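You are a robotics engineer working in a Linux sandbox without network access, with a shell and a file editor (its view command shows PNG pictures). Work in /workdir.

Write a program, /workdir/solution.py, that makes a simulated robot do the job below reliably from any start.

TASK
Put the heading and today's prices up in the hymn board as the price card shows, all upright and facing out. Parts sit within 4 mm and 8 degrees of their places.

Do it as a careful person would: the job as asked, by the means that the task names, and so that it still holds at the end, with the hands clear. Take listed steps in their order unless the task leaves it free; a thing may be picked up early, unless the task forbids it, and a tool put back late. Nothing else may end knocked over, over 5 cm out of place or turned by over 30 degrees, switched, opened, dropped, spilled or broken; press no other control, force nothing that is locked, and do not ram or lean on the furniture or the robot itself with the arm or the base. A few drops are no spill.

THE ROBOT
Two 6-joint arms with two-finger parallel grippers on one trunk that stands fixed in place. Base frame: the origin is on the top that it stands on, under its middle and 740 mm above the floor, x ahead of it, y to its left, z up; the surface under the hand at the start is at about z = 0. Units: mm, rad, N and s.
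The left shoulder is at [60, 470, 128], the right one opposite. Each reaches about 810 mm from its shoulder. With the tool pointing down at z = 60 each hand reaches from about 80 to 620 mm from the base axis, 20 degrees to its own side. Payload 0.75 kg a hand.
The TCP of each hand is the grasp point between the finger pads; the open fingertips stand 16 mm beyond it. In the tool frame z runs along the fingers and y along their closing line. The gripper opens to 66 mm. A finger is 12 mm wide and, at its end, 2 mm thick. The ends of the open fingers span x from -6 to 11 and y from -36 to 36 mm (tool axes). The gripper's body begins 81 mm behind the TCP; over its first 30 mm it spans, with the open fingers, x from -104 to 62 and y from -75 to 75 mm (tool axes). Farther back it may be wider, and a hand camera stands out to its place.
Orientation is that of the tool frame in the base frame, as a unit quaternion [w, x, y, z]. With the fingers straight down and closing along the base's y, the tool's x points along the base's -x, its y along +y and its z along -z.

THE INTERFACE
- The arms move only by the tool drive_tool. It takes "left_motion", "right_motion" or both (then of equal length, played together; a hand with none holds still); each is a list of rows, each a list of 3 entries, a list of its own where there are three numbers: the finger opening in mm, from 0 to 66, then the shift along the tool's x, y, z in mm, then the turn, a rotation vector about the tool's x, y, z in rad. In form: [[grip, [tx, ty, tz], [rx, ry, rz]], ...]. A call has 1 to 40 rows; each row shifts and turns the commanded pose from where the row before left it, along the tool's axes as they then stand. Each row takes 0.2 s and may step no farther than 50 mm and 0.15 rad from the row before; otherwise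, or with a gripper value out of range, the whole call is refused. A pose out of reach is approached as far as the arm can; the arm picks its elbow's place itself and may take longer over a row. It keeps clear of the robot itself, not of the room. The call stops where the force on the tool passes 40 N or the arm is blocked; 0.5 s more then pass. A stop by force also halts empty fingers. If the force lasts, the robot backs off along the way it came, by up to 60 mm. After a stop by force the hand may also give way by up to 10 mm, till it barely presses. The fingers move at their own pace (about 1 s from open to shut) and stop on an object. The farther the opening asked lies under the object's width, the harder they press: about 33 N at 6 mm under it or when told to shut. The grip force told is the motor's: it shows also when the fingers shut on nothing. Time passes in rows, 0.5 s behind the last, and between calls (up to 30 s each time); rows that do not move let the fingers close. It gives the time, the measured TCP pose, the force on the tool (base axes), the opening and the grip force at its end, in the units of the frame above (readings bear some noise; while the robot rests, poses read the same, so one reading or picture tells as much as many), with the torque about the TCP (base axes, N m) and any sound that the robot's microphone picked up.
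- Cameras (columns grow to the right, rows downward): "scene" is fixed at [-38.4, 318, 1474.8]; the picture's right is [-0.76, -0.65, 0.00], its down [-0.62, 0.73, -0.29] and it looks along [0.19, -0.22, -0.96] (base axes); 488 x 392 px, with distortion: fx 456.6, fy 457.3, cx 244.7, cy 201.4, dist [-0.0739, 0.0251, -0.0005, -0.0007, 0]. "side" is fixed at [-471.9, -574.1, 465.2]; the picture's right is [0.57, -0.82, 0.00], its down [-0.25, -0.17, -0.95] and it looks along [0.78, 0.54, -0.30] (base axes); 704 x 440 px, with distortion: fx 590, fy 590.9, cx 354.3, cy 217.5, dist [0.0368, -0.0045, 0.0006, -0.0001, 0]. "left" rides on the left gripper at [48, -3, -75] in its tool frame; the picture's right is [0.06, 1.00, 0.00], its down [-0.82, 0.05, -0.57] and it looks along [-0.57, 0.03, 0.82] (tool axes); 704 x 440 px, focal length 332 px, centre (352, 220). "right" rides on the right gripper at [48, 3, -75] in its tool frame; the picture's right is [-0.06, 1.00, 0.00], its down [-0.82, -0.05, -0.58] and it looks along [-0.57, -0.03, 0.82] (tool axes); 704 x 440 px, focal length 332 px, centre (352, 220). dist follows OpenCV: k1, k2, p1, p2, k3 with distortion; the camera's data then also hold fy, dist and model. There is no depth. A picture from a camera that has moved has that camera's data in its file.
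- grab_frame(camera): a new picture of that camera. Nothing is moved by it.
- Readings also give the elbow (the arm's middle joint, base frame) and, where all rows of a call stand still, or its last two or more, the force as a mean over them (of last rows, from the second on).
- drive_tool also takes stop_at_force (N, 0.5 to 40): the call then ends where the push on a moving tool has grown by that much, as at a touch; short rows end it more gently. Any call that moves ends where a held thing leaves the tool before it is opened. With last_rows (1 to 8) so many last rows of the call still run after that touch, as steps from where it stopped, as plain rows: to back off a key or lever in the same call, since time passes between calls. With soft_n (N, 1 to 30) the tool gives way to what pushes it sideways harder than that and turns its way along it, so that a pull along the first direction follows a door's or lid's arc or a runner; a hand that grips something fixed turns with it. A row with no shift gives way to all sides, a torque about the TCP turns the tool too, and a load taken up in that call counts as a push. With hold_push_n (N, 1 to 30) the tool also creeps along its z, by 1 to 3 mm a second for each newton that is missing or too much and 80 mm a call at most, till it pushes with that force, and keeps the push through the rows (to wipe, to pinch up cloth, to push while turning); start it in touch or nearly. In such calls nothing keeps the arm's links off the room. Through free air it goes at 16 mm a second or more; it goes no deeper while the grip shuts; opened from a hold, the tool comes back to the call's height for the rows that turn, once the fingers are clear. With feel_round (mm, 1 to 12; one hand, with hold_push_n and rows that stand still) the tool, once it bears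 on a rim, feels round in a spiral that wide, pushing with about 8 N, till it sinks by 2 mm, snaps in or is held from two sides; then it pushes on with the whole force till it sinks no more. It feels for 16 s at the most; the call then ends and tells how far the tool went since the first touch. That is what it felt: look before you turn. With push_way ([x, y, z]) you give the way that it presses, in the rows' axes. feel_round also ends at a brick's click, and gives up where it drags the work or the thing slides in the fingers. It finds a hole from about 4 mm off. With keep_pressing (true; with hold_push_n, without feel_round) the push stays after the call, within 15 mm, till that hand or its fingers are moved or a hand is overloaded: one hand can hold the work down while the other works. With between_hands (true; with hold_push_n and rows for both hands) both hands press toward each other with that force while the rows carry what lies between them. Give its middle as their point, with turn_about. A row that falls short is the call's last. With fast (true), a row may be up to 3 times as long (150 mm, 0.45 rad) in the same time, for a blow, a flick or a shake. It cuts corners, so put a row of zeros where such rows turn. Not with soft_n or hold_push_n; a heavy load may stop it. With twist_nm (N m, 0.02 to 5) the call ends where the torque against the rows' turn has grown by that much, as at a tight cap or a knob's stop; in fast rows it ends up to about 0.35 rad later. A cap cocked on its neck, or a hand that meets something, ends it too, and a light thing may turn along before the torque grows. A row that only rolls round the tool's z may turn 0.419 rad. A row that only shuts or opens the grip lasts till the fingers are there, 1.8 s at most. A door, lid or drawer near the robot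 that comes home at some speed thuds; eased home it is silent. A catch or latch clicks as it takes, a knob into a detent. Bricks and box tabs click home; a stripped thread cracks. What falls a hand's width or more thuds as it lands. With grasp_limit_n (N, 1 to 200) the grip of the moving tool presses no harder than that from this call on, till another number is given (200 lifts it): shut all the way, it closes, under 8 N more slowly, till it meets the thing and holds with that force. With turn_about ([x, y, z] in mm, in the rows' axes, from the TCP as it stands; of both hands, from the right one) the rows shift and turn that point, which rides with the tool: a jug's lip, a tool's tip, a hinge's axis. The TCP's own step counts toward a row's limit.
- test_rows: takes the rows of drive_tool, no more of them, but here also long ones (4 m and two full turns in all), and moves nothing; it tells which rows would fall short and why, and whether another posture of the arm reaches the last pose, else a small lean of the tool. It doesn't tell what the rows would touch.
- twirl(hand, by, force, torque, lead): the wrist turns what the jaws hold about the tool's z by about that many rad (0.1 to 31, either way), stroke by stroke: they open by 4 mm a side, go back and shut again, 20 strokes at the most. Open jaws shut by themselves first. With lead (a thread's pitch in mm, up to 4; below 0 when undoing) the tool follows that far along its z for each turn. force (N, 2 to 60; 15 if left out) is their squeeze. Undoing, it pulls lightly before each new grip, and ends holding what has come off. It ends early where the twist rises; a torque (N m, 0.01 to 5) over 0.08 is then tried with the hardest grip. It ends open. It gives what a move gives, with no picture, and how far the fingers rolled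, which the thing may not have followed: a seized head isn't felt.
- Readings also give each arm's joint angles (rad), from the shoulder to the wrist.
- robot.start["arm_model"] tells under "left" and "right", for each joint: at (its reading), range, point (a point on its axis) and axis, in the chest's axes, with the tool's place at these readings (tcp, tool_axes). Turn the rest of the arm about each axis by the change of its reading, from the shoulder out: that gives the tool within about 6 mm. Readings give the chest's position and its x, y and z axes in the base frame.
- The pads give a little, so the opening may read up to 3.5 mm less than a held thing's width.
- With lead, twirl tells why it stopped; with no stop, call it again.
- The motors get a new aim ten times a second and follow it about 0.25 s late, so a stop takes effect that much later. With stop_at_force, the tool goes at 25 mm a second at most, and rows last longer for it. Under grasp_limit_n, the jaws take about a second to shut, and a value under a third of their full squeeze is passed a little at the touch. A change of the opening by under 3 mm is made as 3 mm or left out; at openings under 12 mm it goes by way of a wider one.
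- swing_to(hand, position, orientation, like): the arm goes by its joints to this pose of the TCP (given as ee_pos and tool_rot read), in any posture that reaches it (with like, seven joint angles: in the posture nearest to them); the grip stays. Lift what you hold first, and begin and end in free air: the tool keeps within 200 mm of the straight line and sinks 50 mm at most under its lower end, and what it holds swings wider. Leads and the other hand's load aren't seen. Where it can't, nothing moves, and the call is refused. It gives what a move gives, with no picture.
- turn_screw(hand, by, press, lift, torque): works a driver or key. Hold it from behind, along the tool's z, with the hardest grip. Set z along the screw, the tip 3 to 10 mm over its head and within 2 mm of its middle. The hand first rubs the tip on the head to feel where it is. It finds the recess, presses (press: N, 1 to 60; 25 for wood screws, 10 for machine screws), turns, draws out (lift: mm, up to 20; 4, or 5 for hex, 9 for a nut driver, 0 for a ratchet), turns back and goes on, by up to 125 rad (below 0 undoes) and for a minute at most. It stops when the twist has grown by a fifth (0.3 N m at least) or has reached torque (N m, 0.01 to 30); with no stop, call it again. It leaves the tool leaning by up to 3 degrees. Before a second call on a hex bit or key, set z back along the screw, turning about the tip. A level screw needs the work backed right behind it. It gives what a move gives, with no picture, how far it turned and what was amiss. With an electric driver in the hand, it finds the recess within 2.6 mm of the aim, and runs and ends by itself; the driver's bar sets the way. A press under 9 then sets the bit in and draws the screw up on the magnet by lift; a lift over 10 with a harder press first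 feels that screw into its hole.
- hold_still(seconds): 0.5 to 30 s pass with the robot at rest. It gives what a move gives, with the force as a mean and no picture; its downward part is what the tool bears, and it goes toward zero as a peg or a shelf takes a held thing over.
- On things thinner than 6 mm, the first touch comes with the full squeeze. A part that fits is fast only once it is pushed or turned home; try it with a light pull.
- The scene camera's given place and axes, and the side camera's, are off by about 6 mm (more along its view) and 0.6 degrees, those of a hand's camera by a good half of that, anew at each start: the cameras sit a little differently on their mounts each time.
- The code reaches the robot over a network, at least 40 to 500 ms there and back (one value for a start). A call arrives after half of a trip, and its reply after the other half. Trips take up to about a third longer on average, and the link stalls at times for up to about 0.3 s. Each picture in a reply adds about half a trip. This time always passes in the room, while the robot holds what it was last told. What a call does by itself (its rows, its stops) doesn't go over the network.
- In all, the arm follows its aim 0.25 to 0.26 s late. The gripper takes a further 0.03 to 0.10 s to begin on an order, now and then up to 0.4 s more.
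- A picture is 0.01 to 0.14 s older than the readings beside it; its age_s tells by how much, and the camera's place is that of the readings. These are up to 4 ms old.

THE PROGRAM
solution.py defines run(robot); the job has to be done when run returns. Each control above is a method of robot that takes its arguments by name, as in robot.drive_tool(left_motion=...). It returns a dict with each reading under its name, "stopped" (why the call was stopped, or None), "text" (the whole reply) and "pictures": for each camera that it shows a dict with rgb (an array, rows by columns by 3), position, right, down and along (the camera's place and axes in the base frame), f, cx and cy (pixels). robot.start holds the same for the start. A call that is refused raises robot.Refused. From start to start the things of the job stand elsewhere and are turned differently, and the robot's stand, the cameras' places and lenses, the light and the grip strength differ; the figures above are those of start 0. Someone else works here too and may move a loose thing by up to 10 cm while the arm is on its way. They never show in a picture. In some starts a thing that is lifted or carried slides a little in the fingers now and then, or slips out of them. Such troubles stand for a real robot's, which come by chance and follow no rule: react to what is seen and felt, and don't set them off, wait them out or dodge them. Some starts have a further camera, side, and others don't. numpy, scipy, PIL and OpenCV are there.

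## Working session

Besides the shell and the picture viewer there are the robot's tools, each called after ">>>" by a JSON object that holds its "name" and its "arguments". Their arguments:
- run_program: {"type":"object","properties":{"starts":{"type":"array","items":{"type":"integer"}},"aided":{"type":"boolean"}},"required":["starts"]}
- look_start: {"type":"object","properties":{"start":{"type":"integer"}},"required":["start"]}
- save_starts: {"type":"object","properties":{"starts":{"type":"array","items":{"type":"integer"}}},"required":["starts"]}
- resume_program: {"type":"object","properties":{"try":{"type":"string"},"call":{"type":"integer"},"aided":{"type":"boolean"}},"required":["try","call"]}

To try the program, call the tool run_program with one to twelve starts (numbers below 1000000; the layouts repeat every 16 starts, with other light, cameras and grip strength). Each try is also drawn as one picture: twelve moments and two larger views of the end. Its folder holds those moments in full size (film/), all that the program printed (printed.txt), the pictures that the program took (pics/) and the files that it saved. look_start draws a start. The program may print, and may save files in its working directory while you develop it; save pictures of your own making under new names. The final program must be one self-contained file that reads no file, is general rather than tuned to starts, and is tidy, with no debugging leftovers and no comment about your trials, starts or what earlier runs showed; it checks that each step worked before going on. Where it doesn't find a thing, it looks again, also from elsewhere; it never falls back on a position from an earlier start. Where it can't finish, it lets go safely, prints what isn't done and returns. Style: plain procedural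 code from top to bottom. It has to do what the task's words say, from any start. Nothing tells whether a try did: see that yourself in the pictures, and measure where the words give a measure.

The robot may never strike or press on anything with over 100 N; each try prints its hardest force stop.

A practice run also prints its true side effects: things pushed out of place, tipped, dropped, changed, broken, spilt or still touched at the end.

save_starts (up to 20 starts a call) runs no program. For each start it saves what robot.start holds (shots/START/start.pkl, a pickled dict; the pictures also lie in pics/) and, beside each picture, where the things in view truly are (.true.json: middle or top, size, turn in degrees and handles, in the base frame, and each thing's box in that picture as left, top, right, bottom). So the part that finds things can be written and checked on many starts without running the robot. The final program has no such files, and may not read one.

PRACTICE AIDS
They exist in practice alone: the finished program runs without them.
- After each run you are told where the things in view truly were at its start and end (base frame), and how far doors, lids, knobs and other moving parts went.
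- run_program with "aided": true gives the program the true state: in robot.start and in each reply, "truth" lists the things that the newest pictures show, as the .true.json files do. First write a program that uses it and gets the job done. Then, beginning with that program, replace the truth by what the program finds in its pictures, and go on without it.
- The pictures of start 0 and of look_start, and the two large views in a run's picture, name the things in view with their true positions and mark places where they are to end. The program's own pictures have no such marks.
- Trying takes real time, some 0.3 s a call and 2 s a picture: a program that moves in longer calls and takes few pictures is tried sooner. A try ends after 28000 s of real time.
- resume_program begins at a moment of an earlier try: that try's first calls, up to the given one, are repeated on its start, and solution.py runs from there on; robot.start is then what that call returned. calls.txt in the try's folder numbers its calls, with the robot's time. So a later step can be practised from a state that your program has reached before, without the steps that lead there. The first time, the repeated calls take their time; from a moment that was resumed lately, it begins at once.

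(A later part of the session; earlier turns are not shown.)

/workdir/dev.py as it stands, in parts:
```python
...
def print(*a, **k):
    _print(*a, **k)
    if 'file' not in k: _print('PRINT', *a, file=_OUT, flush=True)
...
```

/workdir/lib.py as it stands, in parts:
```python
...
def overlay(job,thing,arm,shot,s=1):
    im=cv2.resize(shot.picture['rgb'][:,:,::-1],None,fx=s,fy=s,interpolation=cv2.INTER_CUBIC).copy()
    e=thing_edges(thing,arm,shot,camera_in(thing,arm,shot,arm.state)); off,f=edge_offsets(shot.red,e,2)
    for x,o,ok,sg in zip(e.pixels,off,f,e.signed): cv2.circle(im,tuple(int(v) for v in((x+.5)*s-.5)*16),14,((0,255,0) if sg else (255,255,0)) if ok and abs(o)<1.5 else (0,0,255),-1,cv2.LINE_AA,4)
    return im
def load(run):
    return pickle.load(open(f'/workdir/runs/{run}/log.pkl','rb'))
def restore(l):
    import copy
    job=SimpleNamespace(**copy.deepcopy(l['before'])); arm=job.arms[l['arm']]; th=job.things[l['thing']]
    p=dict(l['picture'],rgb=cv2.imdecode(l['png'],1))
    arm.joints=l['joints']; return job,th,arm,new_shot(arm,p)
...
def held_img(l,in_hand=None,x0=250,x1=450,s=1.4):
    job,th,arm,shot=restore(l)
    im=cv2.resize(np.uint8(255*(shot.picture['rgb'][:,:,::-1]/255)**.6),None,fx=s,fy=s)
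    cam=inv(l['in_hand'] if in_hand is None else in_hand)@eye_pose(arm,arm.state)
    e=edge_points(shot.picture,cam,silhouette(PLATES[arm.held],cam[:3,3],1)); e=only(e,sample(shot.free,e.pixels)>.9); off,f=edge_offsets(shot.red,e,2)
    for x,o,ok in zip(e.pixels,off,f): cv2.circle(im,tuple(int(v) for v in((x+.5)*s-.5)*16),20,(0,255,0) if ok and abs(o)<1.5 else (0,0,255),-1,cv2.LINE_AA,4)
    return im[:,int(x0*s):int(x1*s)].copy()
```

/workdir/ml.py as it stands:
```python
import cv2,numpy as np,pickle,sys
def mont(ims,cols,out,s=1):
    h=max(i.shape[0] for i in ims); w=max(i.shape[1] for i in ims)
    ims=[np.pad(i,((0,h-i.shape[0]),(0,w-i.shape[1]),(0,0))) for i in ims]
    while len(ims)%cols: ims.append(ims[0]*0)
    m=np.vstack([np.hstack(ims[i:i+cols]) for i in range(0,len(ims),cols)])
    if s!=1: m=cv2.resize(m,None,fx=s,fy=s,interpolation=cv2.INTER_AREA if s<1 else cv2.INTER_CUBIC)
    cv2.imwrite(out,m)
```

```bash
cd /workdir && grep -H "MOVED\|!!\|^scene" runs/01[01]*/dev.txt | grep -v "call [36]$" | cut -c6-200; for r in 3 4 5 6; do echo start $r; grep "track.*False\|PRINT\|PLATE head" runs/011_start$r/dev.txt | cut -c1-130|head -14; done; grep cpu runs/011*/dev.txt
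```

```text
010_start3/dev.txt:MOVED hymn board [338.0, 60.0, 111.0] -88.0 [266.0, 31.0, 111.0] -88.0 call 7
010_start3/dev.txt:scene hymn board [260.  15. -89.] 0.13 0.68 call 13
010_start8/dev.txt:scene number rack None 0.12 0.18 call 38
011_start3/dev.txt:scene number rack None 0.14 0.18 call 123
011_start5/dev.txt:MOVED hymn board [243.0, 95.0, 111.0] -99.0 [336.0, 67.0, 111.0] -100.0 call 4
011_start5/dev.txt:scene number rack None 0.07 0.15 call 169
011_start5/dev.txt:scene slat rack None 0.11 0.18 call 377
011_start5/dev.txt:scene slat rack None 0.11 0.18 call 437
011_start5/dev.txt:scene slat rack None 0.11 0.18 call 497
011_start6/dev.txt:scene number rack None 0.15 0.18 call 138
011_start6/dev.txt:scene hymn board [340.  55. -88.] 0.21 0.29 call 245
011_start6/dev.txt:scene hymn board [285.   32.5 -87. ] 0.17 0.31 call 248
011_start6/dev.txt:scene hymn board None 0.14 0.18 call 290
011_start8/dev.txt:scene number rack None 0.14 0.18 call 42
011_start8/dev.txt:scene hymn board None 0.21 0.24 call 63
011_start8/dev.txt:scene number rack None 0.15 0.20 call 73
011_start8/dev.txt:scene hymn board None 0.28 0.31 call 89
start 3
  track#64 left slat rack 0 False share 0.69 n 104 sur 2.7 at [  2.   48.  119.5] jump [0. 0. 0.] [0. 0. 0.]
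  track#65 left slat rack 20 False share 0.69 n 104 sur 2.7 at [  2.   48.  119.5] jump [0. 0. 0.] [0. 0. 0.]
PRINT pick: the slat rack isn't where it was; looking again
== PLATE heading [  0. 100.] -> [  0.  75. 168.] tilt 35 call 325
  track#74 left slat rack 0 False share 0.53 n 93 sur 1.2 at [ -2.9  98.1 136.3] jump [0. 0. 0.] [0. 0. 0.]
  track#75 left slat rack 20 False share 0.53 n 93 sur 1.2 at [ -2.9  98.1 136.3] jump [0. 0. 0.] [0. 0. 0.]
PRINT pick: the slat rack isn't where it was; looking again
== PLATE heading [  0. 100.] -> [  0.  75. 168.] tilt 35 call 339
  track#78 left slat rack 0 False share 0.55 n 97 sur 1.5 at [  0.2  99.8 136.4] jump [0. 0. 0.] [0. 0. 0.]
  track#79 left slat rack 20 False share 0.55 n 97 sur 1.5 at [  0.2  99.8 136.4] jump [0. 0. 0.] [0. 0. 0.]
PRINT pick: the slat rack isn't where it was; looking again
== PLATE heading [  0. 100.] -> [  0.  75. 168.] tilt 35 call 353
  track#82 left slat rack 0 False share 0.54 n 97 sur 1.8 at [  0.6  99.9 136.9] jump [0. 0. 0.] [0. 0. 0.]
  track#83 left slat rack 20 False share 0.54 n 97 sur 1.8 at [  0.6  99.9 136.9] jump [0. 0. 0.] [0. 0. 0.]
start 4
== PLATE heading [  0. 100.] -> [  0.  75. 168.] tilt 35 call 335
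  track#76 left slat rack 0 False share 0.56 n 115 sur 0.5 at [ -0.7 101.8 136.2] jump [0. 0. 0.] [0. 0. 0.]
  track#77 left slat rack 20 False share 0.56 n 115 sur 0.5 at [ -0.7 101.8 136.2] jump [0. 0. 0.] [0. 0. 0.]
PRINT pick: the slat rack isn't where it was; looking again
== PLATE heading [  0. 100.] -> [  0.  75. 168.] tilt 35 call 349
  track#80 left slat rack 0 False share 0.56 n 116 sur 0.9 at [  0.1 101.3 136.4] jump [0. 0. 0.] [0. 0. 0.]
  track#81 left slat rack 20 False share 0.56 n 116 sur 0.9 at [  0.1 101.3 136.4] jump [0. 0. 0.] [0. 0. 0.]
PRINT pick: the slat rack isn't where it was; looking again
== PLATE heading [  0. 100.] -> [  0.  75. 168.] tilt 35 call 363
  track#84 left slat rack 0 False share 0.56 n 115 sur 0.9 at [  0.4 100.9 137.3] jump [0. 0. 0.] [0. 0. 0.]
  track#85 left slat rack 20 False share 0.56 n 115 sur 0.9 at [  0.4 100.9 137.3] jump [0. 0. 0.] [0. 0. 0.]
PRINT pick: the slat rack isn't where it was; looking again
== PLATE heading [  0. 100.] -> [  0.  75. 168.] tilt 35 call 377
  track#88 left slat rack 0 False share 0.56 n 116 sur 1.2 at [ -1.2 101.3 137.6] jump [0. 0. 0.] [0. 0. 0.]
start 5
== PLATE heading [  0. 100.] -> [  0.  75. 168.] tilt 45 call 316
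  track#74 left slat rack 0 False share 0.64 n 80 sur 1.3 at [-0.4 98.2 75.6] jump [0. 0. 0.] [0. 0. 0.]
PRINT place: it doesn't go into its slot; looking again
PRINT place: it doesn't go into its slot; looking again
PRINT place: it doesn't go into its slot; looking again
PRINT  line 1228, in persist
start 6
PRINT pick: the hymn board isn't where it was; looking again
== PLATE heading [  0. 100.] -> [  0.  75. 168.] tilt 30 call 318
runs/011_start3/dev.txt:cpu 77.761345686
runs/011_start4/dev.txt:cpu 68.314694744
runs/011_start5/dev.txt:cpu 72.313699672
runs/011_start6/dev.txt:cpu 55.914217595
runs/011_start7/dev.txt:cpu 57.888687393
runs/011_start8/dev.txt:cpu 47.623519108
```

```bash
cd /workdir && for r in 3 4 5 6 7 8; do echo start $r; grep "held#\|NOTE down\|PLATE" runs/011_start$r/dev.txt | awk '/PLATE/{printf "\n%s t%s:",$3,$(NF-2)} /held#/{sub(/.*share/,""); sub(/HELD.*true-est/,"|"); gsub(/  +/," "); printf "%s",$0} /NOTE/{gsub(/[][]/," "); printf " z %s",$5}' | cut -c1-200; echo; done
```

```text
start 3

tile t0: 1.00 n 33 [0. 0. 0.7] [-0. 0.2 0. ] | [ 1. -0.9 0.9] yaw 0 tilt 0 z -14.6
tile t0: 1.00 n 35 [-0.1 0. 0.7] [-0. 0.3 0.1] | [ 0.3 -0. 1.4] yaw -0 tilt 0 z -15.
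tile t20: 0.89 n 37 [ 0. 0.1 -0.1] [-0. 0.2 0. ] | [ 1.2 -0.2 0.9] yaw -1 tilt 0 z -14.1
tile t0: 0.99 n 33 [0. 0. 1.1] [-0. 0.2 0. ] | [ 1.6 -0.5 1.8] yaw -0 tilt 0 z -13.7
tile t30: 0.64 n 32 [-0.5 0.1 -0.1] [-0. -0.2 -0. ] | [ 2.7 0.4 -0.1] yaw -0 tilt 0 z -11.
tile t20: 0.98 n 36 [-0.1 0. -0. ] [-0. -0.1 0. ] | [ 2.5 -0.7 1.4] yaw -0 tilt 0 z -9.7
slat t0: 1.00 n 52 [-0.3 -0. -0.1] [-0.1 -0.2 0. ] | [-1.4 -1.5 -0.2] yaw 0 tilt 0 z -13.8
slat t0: 0.70 n 46 [-0.3 -0. -0.1] [-0.1 -0.1 0. ] | [-2.2 -3.2 1.7] yaw 0 tilt 1 z -13.8
slat t0:
slat t0: 0.67 n 44 [-0.2 -0.1 -0.1] [-0.1 -0.2 0. ] | [1.1 1.1 0.3] yaw 1 tilt 1 z -14.5
heading t35:
heading t35:
heading t35:
heading t35:

start 4

tile t0: 1.00 n 42 [-0.1 0. 0.7] [ 0.1 -0.3 0. ] | [ 1.4 1.5 -0.7] yaw 1 tilt 0 z -0.4 1.00 n 42 [ 0.3 0.1 -0.5] [0.1 1.3 0. ] | [0. 0.1 1.4] yaw 1 tilt 2 z -13.8
tile t0: 1.00 n 42 [-0.2 0. 1.3] [ 0.1 -0.2 0. ] | [ 3. 1.5 -0.5] yaw 1 tilt 1 z -12.5
tile t15: 1.00 n 42 [-0.7 0. -0.5] [ 0.1 -0.7 -0. ] | [-0.6 -1.8 2.1] yaw 0 tilt 0 z 0.3 1.00 n 40 [ 0.3 0. -0.5] [ 0.1 0.7 -0. ] | [-0.1 -0.5 0.2] yaw 0 tilt 2 z -12.4
tile t0: 0.89 n 42 [0.1 0. 0.7] [ 0.1 -0.2 0. ] | [1. 0.8 0.8] yaw 0 tilt 1 z -12.9
tile t30: 1.00 n 37 [-0.8 -0. 1.3] [ 0.1 -0.8 -0.1] | [0.6 1.5 0.6] yaw 0 tilt 1 z -13.7
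tile t20: 0.77 n 36 [0.1 0. 0.4] [ 0.1 -0.3 -0.1] | [-0.4 0.9 0.9] yaw 1 tilt 1 z -14.1
slat t0: 0.99 n 44 [ 0.1 -0.1 -0.7] [-0. 0.3 -0.1] | [ 1.2 -0.7 -0.7] yaw 1 tilt 1 z -12.4
slat t0: 0.66 n 38 [ 0.1 -0.1 -1.1] [-0. 0.1 -0.1] | [ 0.7 -0.1 -0.8] yaw 0 tilt 0 z -12.2
slat t0: 0.67 n 38 [-0. -0.1 -1.5] [-0. 0.1 -0.1] | [ 1.8 -1.3 -1.2] yaw 0 tilt 0 z -12.3
heading t35:
heading t35:
heading t35:
heading t35:

start 5

tile t10: 1.00 n 42 [ 0.6 -0.1 0.1] [ 0.1 -0.1 -0. ] | [ 0. -0.5 0.1] yaw -0 tilt 0 z -9.4
tile t5: 1.00 n 42 [ 0.4 -0.1 0.4] [ 0.1 -0.2 -0. ] | [ 0.5 0.4 -0.4] yaw 0 tilt 0 z -2.3 1.00 n 42 [ 0.1 0. -0.1] [ 0. -0.2 0. ] | [ 0.8 -0.6 2.1] yaw -0 tilt 0 z -12.1
tile t20: 0.99 n 38 [ 0.5 -0. -0.2] [ 0.1 0. -0. ] | [ 0.3 0.4 -0.2] yaw -1 tilt 0 z -11.7
tile t5: 0.94 n 35 [ 0.7 -0. 0.5] [ 0.1 -0.2 -0. ] | [ 0.7 -0.9 1.1] yaw 1 tilt 0 z -14.6
tile t30: 0.65 n 31 [ 0. -0. -0.3] [ 0.1 -0. -0.1] | [-0.5 2.1 -0.9] yaw -1 tilt 1 z -7.4
tile t20: 0.87 n 34 [ 0.4 -0.1 0.2] [ 0.1 -0.2 -0. ] | [-1.6 1.2 -0.5] yaw -1 tilt 1 z -13.9
slat t0: 1.00 n 52 [ 0. -0. -0.2] [0.1 0.6 0.1] | [ 0.4 -1.1 1.1] yaw 0 tilt 0 z -10.6
slat t0: 0.82 n 45 [ 0. -0. -0.4] [0. 0.7 0.1] | [ 0.9 -1.2 1. ] yaw 0 tilt 0 z -13.2
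slat t0: 0.69 n 45 [ 0. -0. -0.5] [0. 0.6 0.2] | [-0.1 -1.4 0.8] yaw 0 tilt 0 z -11.8
heading t45: 0.29 n 20 [0.1 0.2 1.1] [-0.3 -0.5 0.1] | [ -1.1 -0.7 -12.4] yaw 0 tilt 1 z -5.1 0.32 n 22 [0.1 0.2 1.1] [-0.3 -0.5 0.1] | [-2. -0.2 -9.2] yaw 0 tilt 1 z -3.4 0.33 n 23 [0. 0.2 0.9] [-0.3

start 6

tile t0: 1.00 n 34 [-0. -0. 0.7] [ 0.1 0. -0. ] | [-1. 0.1 0.8] yaw -0 tilt 0 z -13.1
tile t0: 1.00 n 32 [ 0. -0. 0.4] [ 0.1 -0.1 -0. ] | [0. 0. 1.5] yaw 0 tilt 0 z -14.2
tile t5: 0.97 n 30 [ 0.1 -0.1 -0.1] [ 0.1 0.3 -0. ] | [-0.1 -0. 0.9] yaw 0 tilt 0 z -13.9
tile t0: 0.99 n 32 [ 0.2 -0. 0.4] [ 0.1 0.1 -0. ] | [-0.1 1.4 0.4] yaw 0 tilt 0 z -14.9
tile t25: 0.96 n 34 [-0.4 -0.1 0. ] [ 0.1 -0.1 -0.1] | [ 0.1 1.9 -0.2] yaw -0 tilt 0 z -13.6
tile t5: 0.97 n 31 [-0.2 -0. 0.1] [ 0.1 -0. -0. ] | [0.1 2.2 0.4] yaw 0 tilt 1 z -13.7
slat t0: 0.95 n 43 [-0.7 -0.3 0.3] [-0. -1. -0.2] | [-2.1 0.3 -0.7] yaw 0 tilt 0 z -14.3
slat t0: 0.88 n 38 [-0.6 -0.2 0.2] [ 0. -1.1 -0.2] | [ 0.3 0.6 -0.3] yaw 0 tilt 0 z -14.3
slat t0: 0.95 n 43 [-0.8 -0.3 -0. ] [-0. -0.8 -0.1] | [-0.7 0.3 -0.3] yaw 0 tilt 0 z -13.8
heading t30: 0.66 n 15 [-0.2 0.1 -1.1] [-0.1 -0.2 0.1] | [ 0.5 -0.4 -1.5] yaw 1 tilt 0 z -12.3

start 7

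tile t5: 1.00 n 43 [-0.2 0. 0.2] [-0. -0.1 -0. ] | [-1.1 2.5 1. ] yaw 0 tilt 1 z -14.
tile t10: 0.99 n 41 [-0.4 -0. -0.3] [-0. -0.5 -0. ] | [-0.8 -0.3 0.5] yaw 0 tilt 0 z -13.3
tile t20: 0.77 n 35 [-0.4 -0. -0.4] [-0. -0.5 -0. ] | [0.1 0.7 1.3] yaw 0 tilt 0 z -14.1
tile t0: 1.00 n 43 [ 0.1 -0. 0.7] [-0.1 -0.3 0. ] | [0.3 0.7 1.2] yaw -0 tilt 0 z -14.5
tile t30: 0.99 n 37 [-0.8 -0. 0.2] [ 0. -0.7 0. ] | [1.7 2. 0.9] yaw 0 tilt 0 z -13.8
tile t20: 0.98 n 37 [-0.1 0. 0. ] [-0. -0.4 -0. ] | [1.5 1.2 1.3] yaw 0 tilt 0 z -13.6
slat t0: 1.00 n 42 [ 0.1 -0.2 -0.8] [-0. 0.3 -0.1] | [ 1.5 3.2 -2.2] yaw -1 tilt 1 z -2.9 1.00 n 43 [ 0.4 -0.1 -1.8] [-0. 1.3 -0. ] | [0.3 0.8 0.7] yaw -0 tilt 2 z -3. 1.00 n 44 [ 0.4 -0. -2. ] [-0. 1
slat t0: 0.68 n 38 [ 0.2 -0.2 -1.2] [-0. 0.3 -0.1] | [ 0.6 1. -2.1] yaw -0 tilt 0 z -1.5 0.70 n 40 [ 0.6 -0.1 -0.9] [-0. 1.4 0. ] | [ 1.3 0.7 -0.2] yaw 0 tilt 2 z -2. 0.67 n 38 [ 0.5 0. -1.4] [ 0. 1.5
slat t0: 0.68 n 38 [ 0.2 -0.2 -1.2] [-0. 0.2 -0.1] | [ 1.8 1. -2.4] yaw -0 tilt 1 z -12.9
heading t5: 0.82 n 53 [-0. -0.2 -0.4] [-0.1 -0. -0.1] | [ 1.7 2.2 -1.2] yaw -1 tilt 1 z -6.1 0.32 n 31 [ 0.3 0.1 -1.4] [-0. 0.7 -0. ] | [0.8 0.7 0.1] yaw 0 tilt 5 z -6.8 0.67 n 46 [0.8 0. 0.5] [-0. 5.

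start 8

tile t0: 1.00 n 43 [-0.7 -0. 0.2] [ 0.1 -0.3 0. ] | [0.8 1.5 0.2] yaw 1 tilt 0 z -13.5
tile t0: 1.00 n 43 [-0.9 -0.1 0.7] [ 0.1 -0.4 0. ] | [1.1 0.8 0.8] yaw 1 tilt 0 z -14.6
tile t0: 1.00 n 43 [-0.6 -0. 0.2] [ 0.1 -0.6 -0. ] | [0.8 1.4 0.7] yaw -0 tilt 1 z -14.2
tile t0: 0.90 n 32 [ 1.1 0.1 -2.4] [ 0.1 3.4 -0. ] | [-2.9 2. -2.5] yaw 0 tilt 0 z -0.2 0.63 n 34 [-1.5 -0.1 1.2] [-0.1 -0.9 0. ] | [-1.2 1.5 1.4] yaw 0 tilt 6 z -12.6
tile t20: 0.93 n 32 [-1.1 0.1 -3.9] [ 0.1 -0.1 -0. ] | [-1.1 1.4 -3.8] yaw -0 tilt 0 z -9.7
tile t0: 0.99 n 42 [-1. -0.1 0.5] [ 0.1 -0.5 -0. ] | [0.8 0.6 0.7] yaw 1 tilt 0 z -14.3
slat t0: 0.75 n 39 [ 0. -0.1 -0.5] [ 0.1 0.4 -0. ] | [ 1.1 -1.6 -1.5] yaw -0 tilt 0 z -12.3
slat t0: 0.67 n 32 [-0.2 -0.1 -0.5] [ 0.1 -0.1 -0. ] | [ 0.4 -0.9 -0.9] yaw 0 tilt 0 z -12.9
slat t20: 0.80 n 29 [ 0. -0.2 1.5] [ 0. -1.5 -0.1] | [-0.8 -1.4 -4.9] yaw 1 tilt 1 z -9.9
heading t45: 0.41 n 18 [ 0.1 -0.1 0.1] [ 0.1 0.1 -0. ] | [-1.8 -0. -0.6] yaw -0 tilt 0 z -15.3
```

```bash
cd /workdir && python -c "
from lib import *
ims=[]
for run,ks in (('011_start3',(64,74)),('011_start4',(76,)),('011_start5',(74,))):
    L=load(run)
    for k in ks:
        job,th,arm,shot=restore(L[k]); arm.state=L[k]['state']; ims.append(overlay(job,th,arm,shot))
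mont(ims,2,'v/m.png',1)
ims=[]
for run in ('011_start8','011_start5','011_start7'):
    L=load(run); ks=[k for k,l in enumerate(L) if l['thing']==-1]; print(ks)
    ims+=[held_img(L[ks[i]]) for i in {'8':(3,4,5,9,10),'5':(10,11),'7':(6,9,-3,-2,-1)}[run[-1]]]
mont(ims,6,'v/m2.png',1)"
```

```text
[11, 17, 23, 29, 32, 38, 44, 57, 63, 69, 75]
[11, 17, 20, 26, 32, 38, 44, 57, 63, 69, 75, 78, 81, 84, 88, 91, 94, 97, 101, 104, 107, 110, 114, 117, 120, 123]
[11, 17, 23, 29, 35, 41, 54, 57, 60, 63, 69, 72, 75, 78, 84, 90, 93, 96]
```

View /workdir/v/m.png

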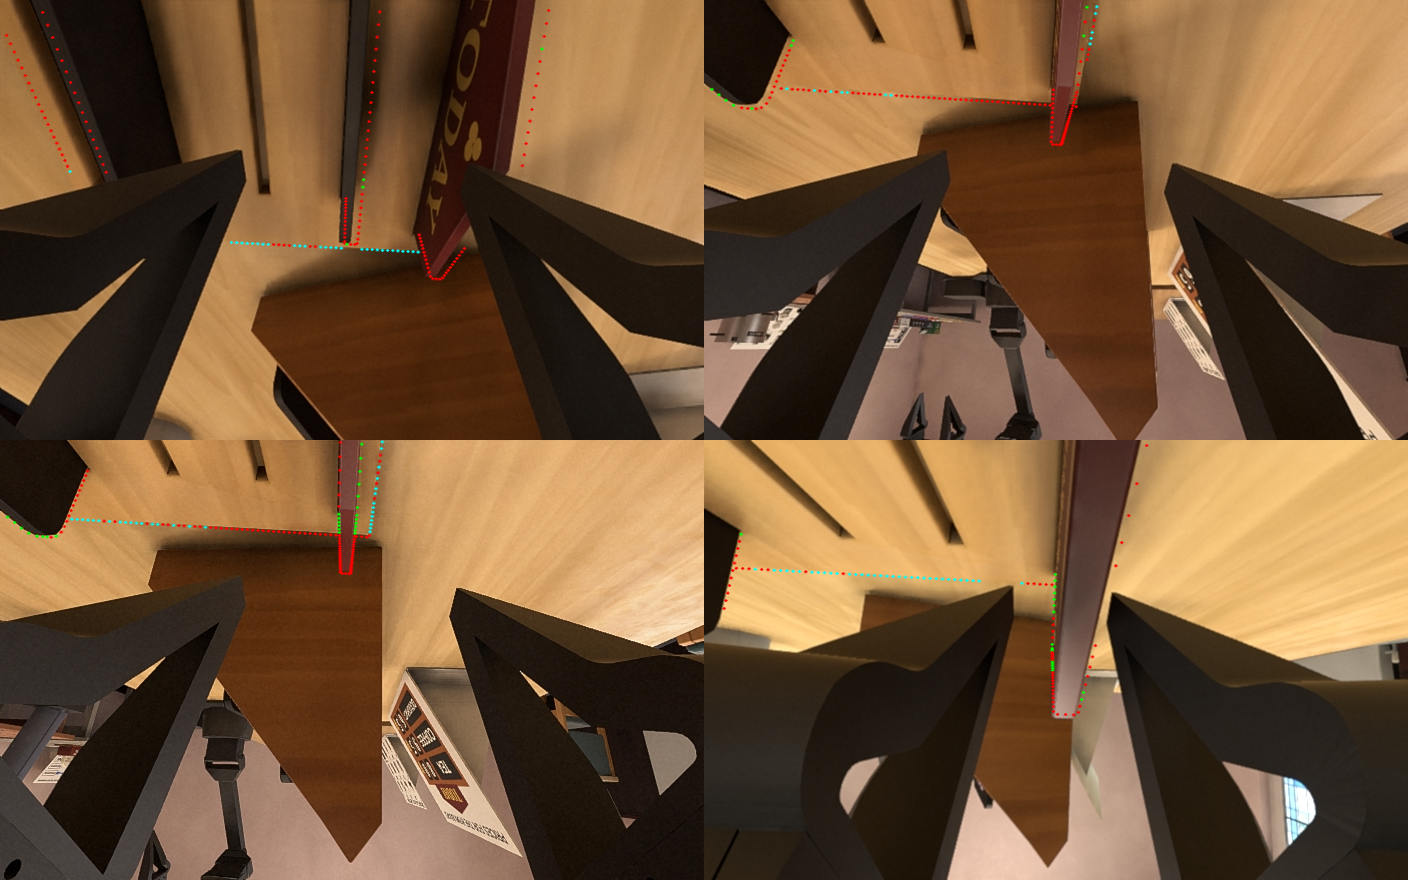

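View /workdir/v/m2.png

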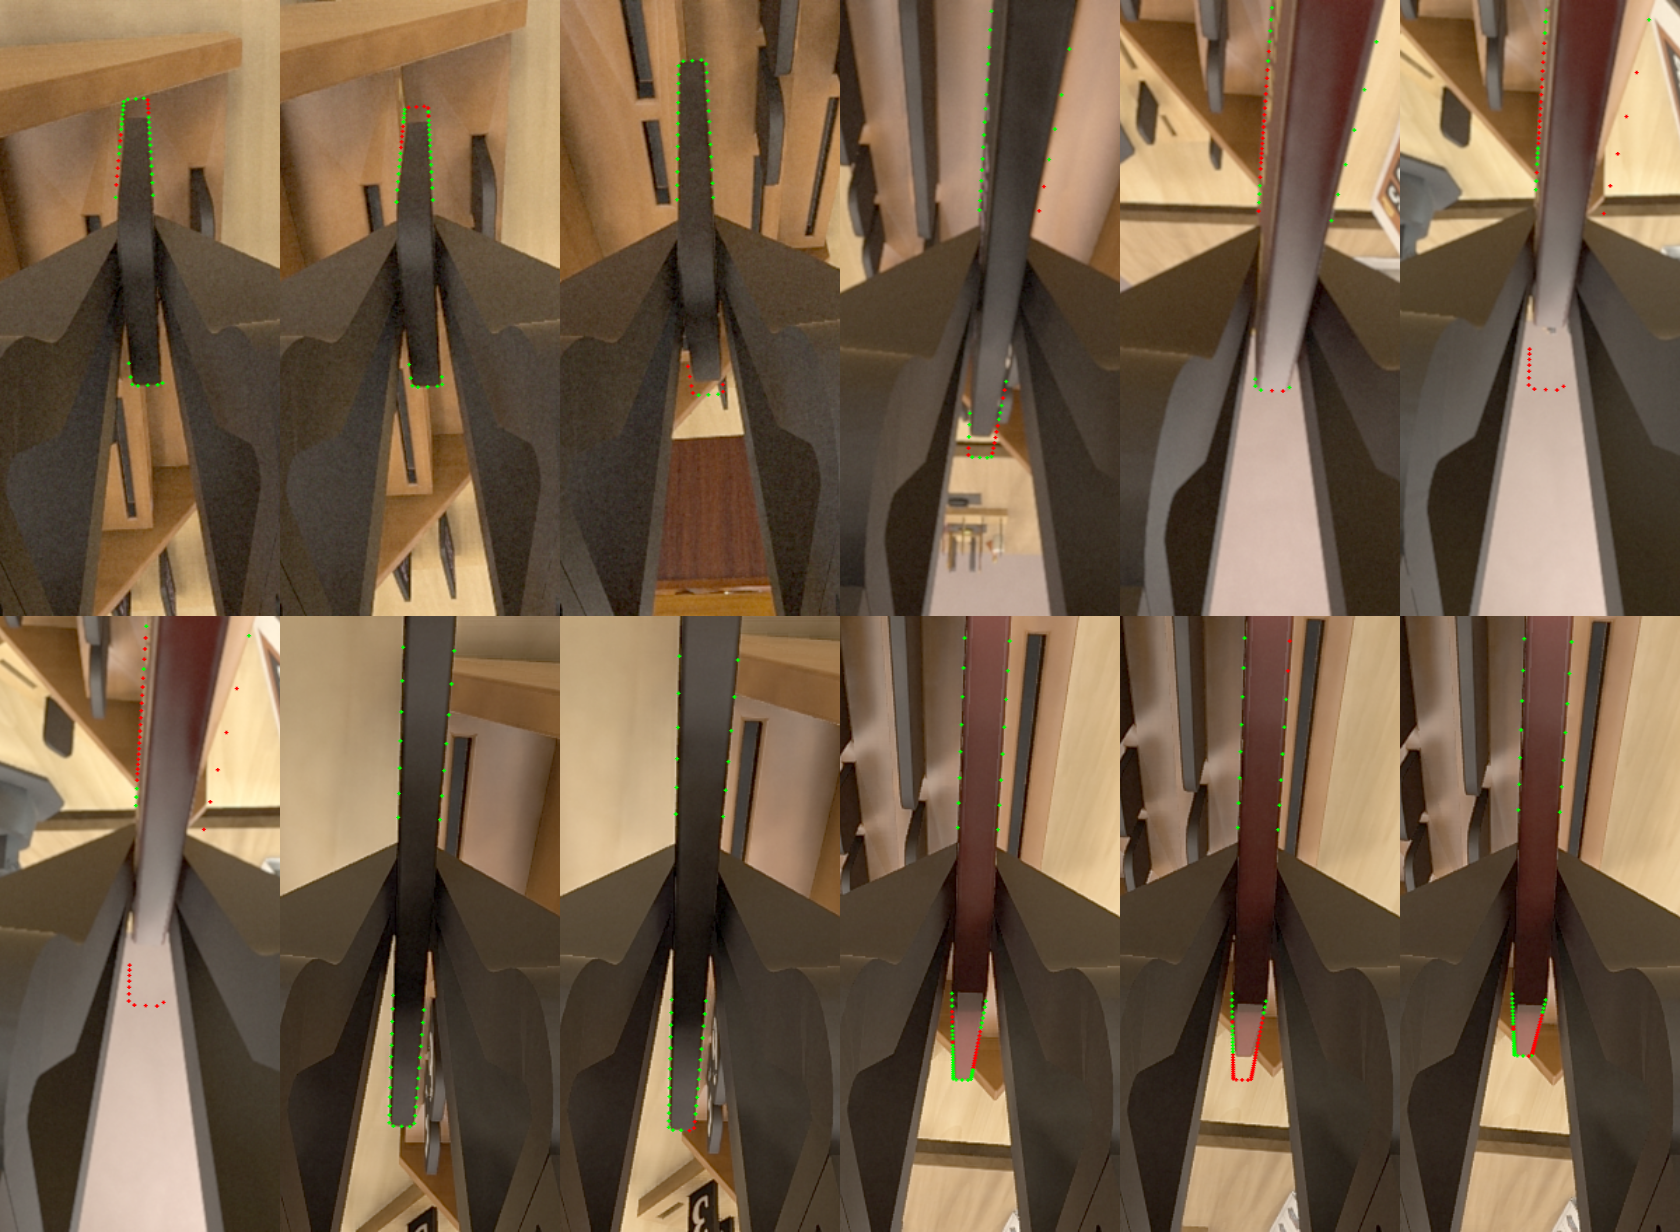

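```bash
cd /workdir && awk '/held#54/,/track#66/' runs/011_start7/dev.txt | grep -v "^    drive" | cut -c1-150; echo;  awk '/held#11/,/held#14/' runs/011_start4/dev.txt | cut -c1-170
```

```text
  held#54 True share 1.00 n 42 [ 0.1 -0.2 -0.8] [-0.   0.3 -0.1] HELD doughnut slat true-est [ 1.5  3.2 -2.2] yaw -1 tilt 1
  track#55 left hymn board 0 True share 0.96 n 149 sur 3.0 at [-122.9  -93.8  131.6] jump [ 1.1  1.1 -2.3] [0.2 0.3 0.1]
    HELD doughnut slat true-est [0.5 2.  0.2] yaw -1 tilt 1
  track#56 left hymn board 0 True share 0.99 n 133 sur 1.5 at [-71.7 -71.7  96.3] jump [0.1 0.9 0.2] [ 0.1 -0.   0. ]
    HELD doughnut slat true-est [0.6 0.8 0.4] yaw -0 tilt 5
   NOTE corner [ 9.3  0.9 -3.3] [8.5 0.8 9.7] F [ 2.8 -0.1  7.6]
   NOTE end [ 2.2  0.6 -4.3] [1.6 0.6 8. ] F [6.4 1.3 3.7]
   NOTE upright [ 1.1  0.8 -0.5] [1.1 0.8 2. ] F [-11.4   0.5  16.1]
   NOTE down [ 4.3  0.5 -2.9] [4.2 0.4 0.7] F [-12.   -0.2  30.4]
  held#57 True share 1.00 n 43 [ 0.4 -0.1 -1.8] [-0.   1.3 -0. ] HELD doughnut slat true-est [0.3 0.8 0.7] yaw -0 tilt 2
  track#58 left hymn board 0 True share 0.97 n 168 sur 1.0 at [-122.5  -95.7  129.6] jump [-0.2 -0.5 -0.7] [-0.1  0.  -0. ]
    HELD doughnut slat true-est [0.5 1.3 1.4] yaw -0 tilt 2
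  track#59 left hymn board 0 True share 0.98 n 119 sur 1.3 at [-72.5 -72.6  93.8] jump [0.3 0.5 0.5] [ 0.1 -0.1 -0. ]
    HELD doughnut slat true-est [0.8 0.9 2.2] yaw -0 tilt 5
   NOTE corner [ 8.6  0.8 -4. ] [8.  0.8 7.8] F [2.2 0.9 8.1]
   NOTE end [ 2.6  0.5 -3.6] [1.9 0.3 9.2] F [ 6.6 -0.2  3.9]
   NOTE upright [ 2.2  0.4 -1.7] [2.2 0.2 1.1] F [-12.6   0.3  18.6]
   NOTE down [ 4.   0.6 -3. ] [3.9 0.3 0.1] F [-11.5  -0.3  30.1]
  held#60 True share 1.00 n 44 [ 0.4 -0.  -2. ] [-0.   1.4 -0. ] HELD doughnut slat true-est [-0.2  1.1  1.2] yaw 0 tilt 2
  track#61 left hymn board 0 True share 0.99 n 163 sur 0.7 at [-121.6  -94.9  128.4] jump [-0.3 -0.4 -0.5] [-0.1  0.1  0. ]
    HELD doughnut slat true-est [0.1 1.5 1.8] yaw 0 tilt 2
  track#62 left hymn board 0 True share 0.98 n 132 sur 1.3 at [-71.  -71.4  90.3] jump [0.3 0.5 0.5] [ 0.1 -0.1  0. ]
    HELD doughnut slat true-est [1.1 0.6 1.8] yaw 0 tilt 5
   NOTE corner [ 8.3  1.4 -4.4] [7.8 1.3 7.2] F [0.4 1.9 6.4]
   NOTE end [-0.5  0.7 -4.8] [-1.1  0.7  6.6] F [ 5.  -0.6  0.1]
   NOTE upright [ 1.  1. -1.] [1.  1.3 1.3] F [-10.1   0.1  15.7]
   NOTE down [ 3.9  0.8 -2.4] [3.8 1.1 1.1] F [-10.6  -1.4  30.3]
  held#63 True share 0.83 n 40 [ 0.4  0.  -1.4] [ 0.   1.5 -0. ] HELD doughnut slat true-est [0.9 1.2 1. ] yaw -0 tilt 1
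  track#64 left hymn board 0 True share 0.98 n 157 sur 0.6 at [-122.2  -95.1  128.4] jump [-0.3 -0.4 -0.3] [-0.1  0.1 -0.1]
    HELD doughnut slat true-est [1.2 1.7 1.3] yaw 0 tilt 1
  track#65 left hymn board 0 True share 0.99 n 92 sur 0.8 at [-69.9 -75.   91.7] jump [0.1 0.3 0.2] [ 0.1 -0.   0. ]
    HELD doughnut slat true-est [1.2 1.1 1.1] yaw -0 tilt 5
   NOTE corner [ 8.5  0.1 -4. ] [7.9 0.3 7.6] F [1.4 0.6 6.9]
   NOTE end [ 2.2 -1.6 -6.3] [ 1.5 -1.5  6.2] F [ 4.8  0.2 -1.8]
   NOTE upright [ 1.8 -1.5 -7.6] [ 1.8 -1.7 -6.3] F [-1.5  0.6 -1.3]
   NOTE down [  0.8  -1.6 -13.2] [  0.8  -1.8 -12.8] F [-2.7  0.2  7.2]
  track#66 left hymn board 0 True share 0.97 n 359 sur 1.0 at [-73.3 -71.4  95.2] jump [-0.6 -0.   0.2] [-0. -0. -0.]

  held#11 True share 1.00 n 42 [-0.1  0.   0.7] [ 0.1 -0.3  0. ] HELD number six tile true-est [ 1.4  1.5 -0.7] yaw 1 tilt 0
  track#12 right hymn board 0 True share 1.00 n 161 sur 2.5 at [ 76.7 -94.5 131.7] jump [ 0.4  0.7 -2.8] [ 0.1 -0.4  0.4]
    HELD number six tile true-est [0.8 0.8 2.2] yaw 1 tilt 0
    drive right 3 miss mm [ 1.2  0.2 -0.2] mrad [-1.8  5.  -8.1 -0.6  6.8 -0.9] way [-1  1 -1  1 -1 -1] F [-4.9 -7.9 -0.9] op 4.8 call 41
  track#13 right hymn board 0 True share 1.00 n 131 sur 1.4 at [ 30.3 -71.8  95.9] jump [-0.1  0.9  0.3] [0.  0.1 0. ]
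    HELD number six tile true-est [ 1.1 -0.3  1.5] yaw 0 tilt 10
    drive right 1 miss mm [2.  0.5 1.6] mrad [-2.8 -1.1 -3.2 -0.7 -1.8  0.8] way [ 1 -1  1  1 -1  1] F [4.3 6.5 0.2] op 4.8 call 43
    drive right 1 miss mm [-0.9  0.1 -0.3] mrad [  2.1  -5.2  10.3  -0.8 -11.5   1.6] way [ 1  1  1  1 -1 -1] F [1.6 1.5 1.8] op 4.8 call 44
    drive right 1 miss mm [-1. -0.  0.] mrad [ 1.8 -0.1 -0.  -0.1  2.2 -0.7] way [-1  1 -1  1  1 -1] F [-4.2 -7.5 -0.8] op 4.8 call 45
    drive right 1 miss mm [-0.6 -0.1 -0.2] mrad [-0.6  0.5 -0.1  4.6  2.3  1. ] way [-1  1 -1  1 -1  1] F [-3.7 -7.3 -0.1] op 4.8 call 46
    drive right 1 miss mm [ 0.5  0.2 -0.5] mrad [-1.   4.3 -6.   0.7  5.7 -0.7] way [-1  1 -1 -1 -1 -1] F [-3.3 -7.5 -0.7] op 4.8 call 47
    drive right 6 miss mm [1.2 1.8 6.6] mrad [ -1.6 -10.   -3.7   2.6  -3.4  -6.8] way [ 1  1  1 -1 -1 -1] F [ 2.1  2.6 10.6] op 4.8 call 48
   NOTE corner [-7.7  1.8 -0.5] [-6.9  1.6  7.4] F [-2.4  2.3 10.6]
    drive right 6 miss mm [0.4 4.5 6.5] mrad [  3.3  -7.8  -6.7  -0.9 -10.8   1.4] way [-1 -1  1 -1 -1 -1] F [2.9 9.3 3. ] op 4.8 call 49
   NOTE end [-3.7  1.5 -0.7] [-2.9  1.3  7.5] F [-9.1  3.6  3. ]
    drive right 25 miss mm [0.1 1.4 8.1] mrad [  0.3 -16.5   2.1   1.3  -5.6  -1.6] way [ 1  1 -1 -1  1  1] F [-3.  -6.7  4.5] op 4.8 call 50
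   NOTE upright [-0.5  0.7 -0.2] [-0.5  0.7  0.5] F [ 6.5 -3.5  4.5]
    drive right 8 miss mm [ 1.1  2.  15. ] mrad [ -0.2 -22.7  -9.9  -1.    7.   -1.7] way [ 1  1 -1 -1 -1  1] F [ -3.8 -10.6  11.3] op 4.8 call 51
   NOTE down [-3.2  2.1 -0.4] [-3.2  2.   0.5] F [10.3 -4.6 11.3]
    drive right 7 miss mm [-0.5 -1.3 -4.5] mrad [ 0.5  1.3 12.8 -1.3 -7.4  0.7] way [ 1  1 -1  1  1  1] F [-2.4 -5.6 -1.6] op 4.8 call 52
    drive right 6 miss mm [ 0.6  0.6 -2.1] mrad [-1.1  5.1 -1.1  1.  -2.3 -6.1] way [-1 -1  1  1 -1 -1] F [2.5 9.3 0.2] op 4.8 call 53
  held#14 True share 1.00 n 42 [ 0.3  0.1 -0.5] [0.1 1.3 0. ] HELD number six tile true-est [0.  0.1 1.4] yaw 1 tilt 2
```

```bash
cd /workdir && python -c "
from lib import *
ims=[]
for run,ks in (('011_start7',(55,56,62,91)),('011_start4',(13,26))):
    L=load(run)
    for k in ks:
        job,th,arm,shot=restore(L[k]); arm.state=L[k]['state']; ims.append(overlay(job,th,arm,shot))
mont(ims,2,'v/m.png',1)"
```

```text
(no output)
```

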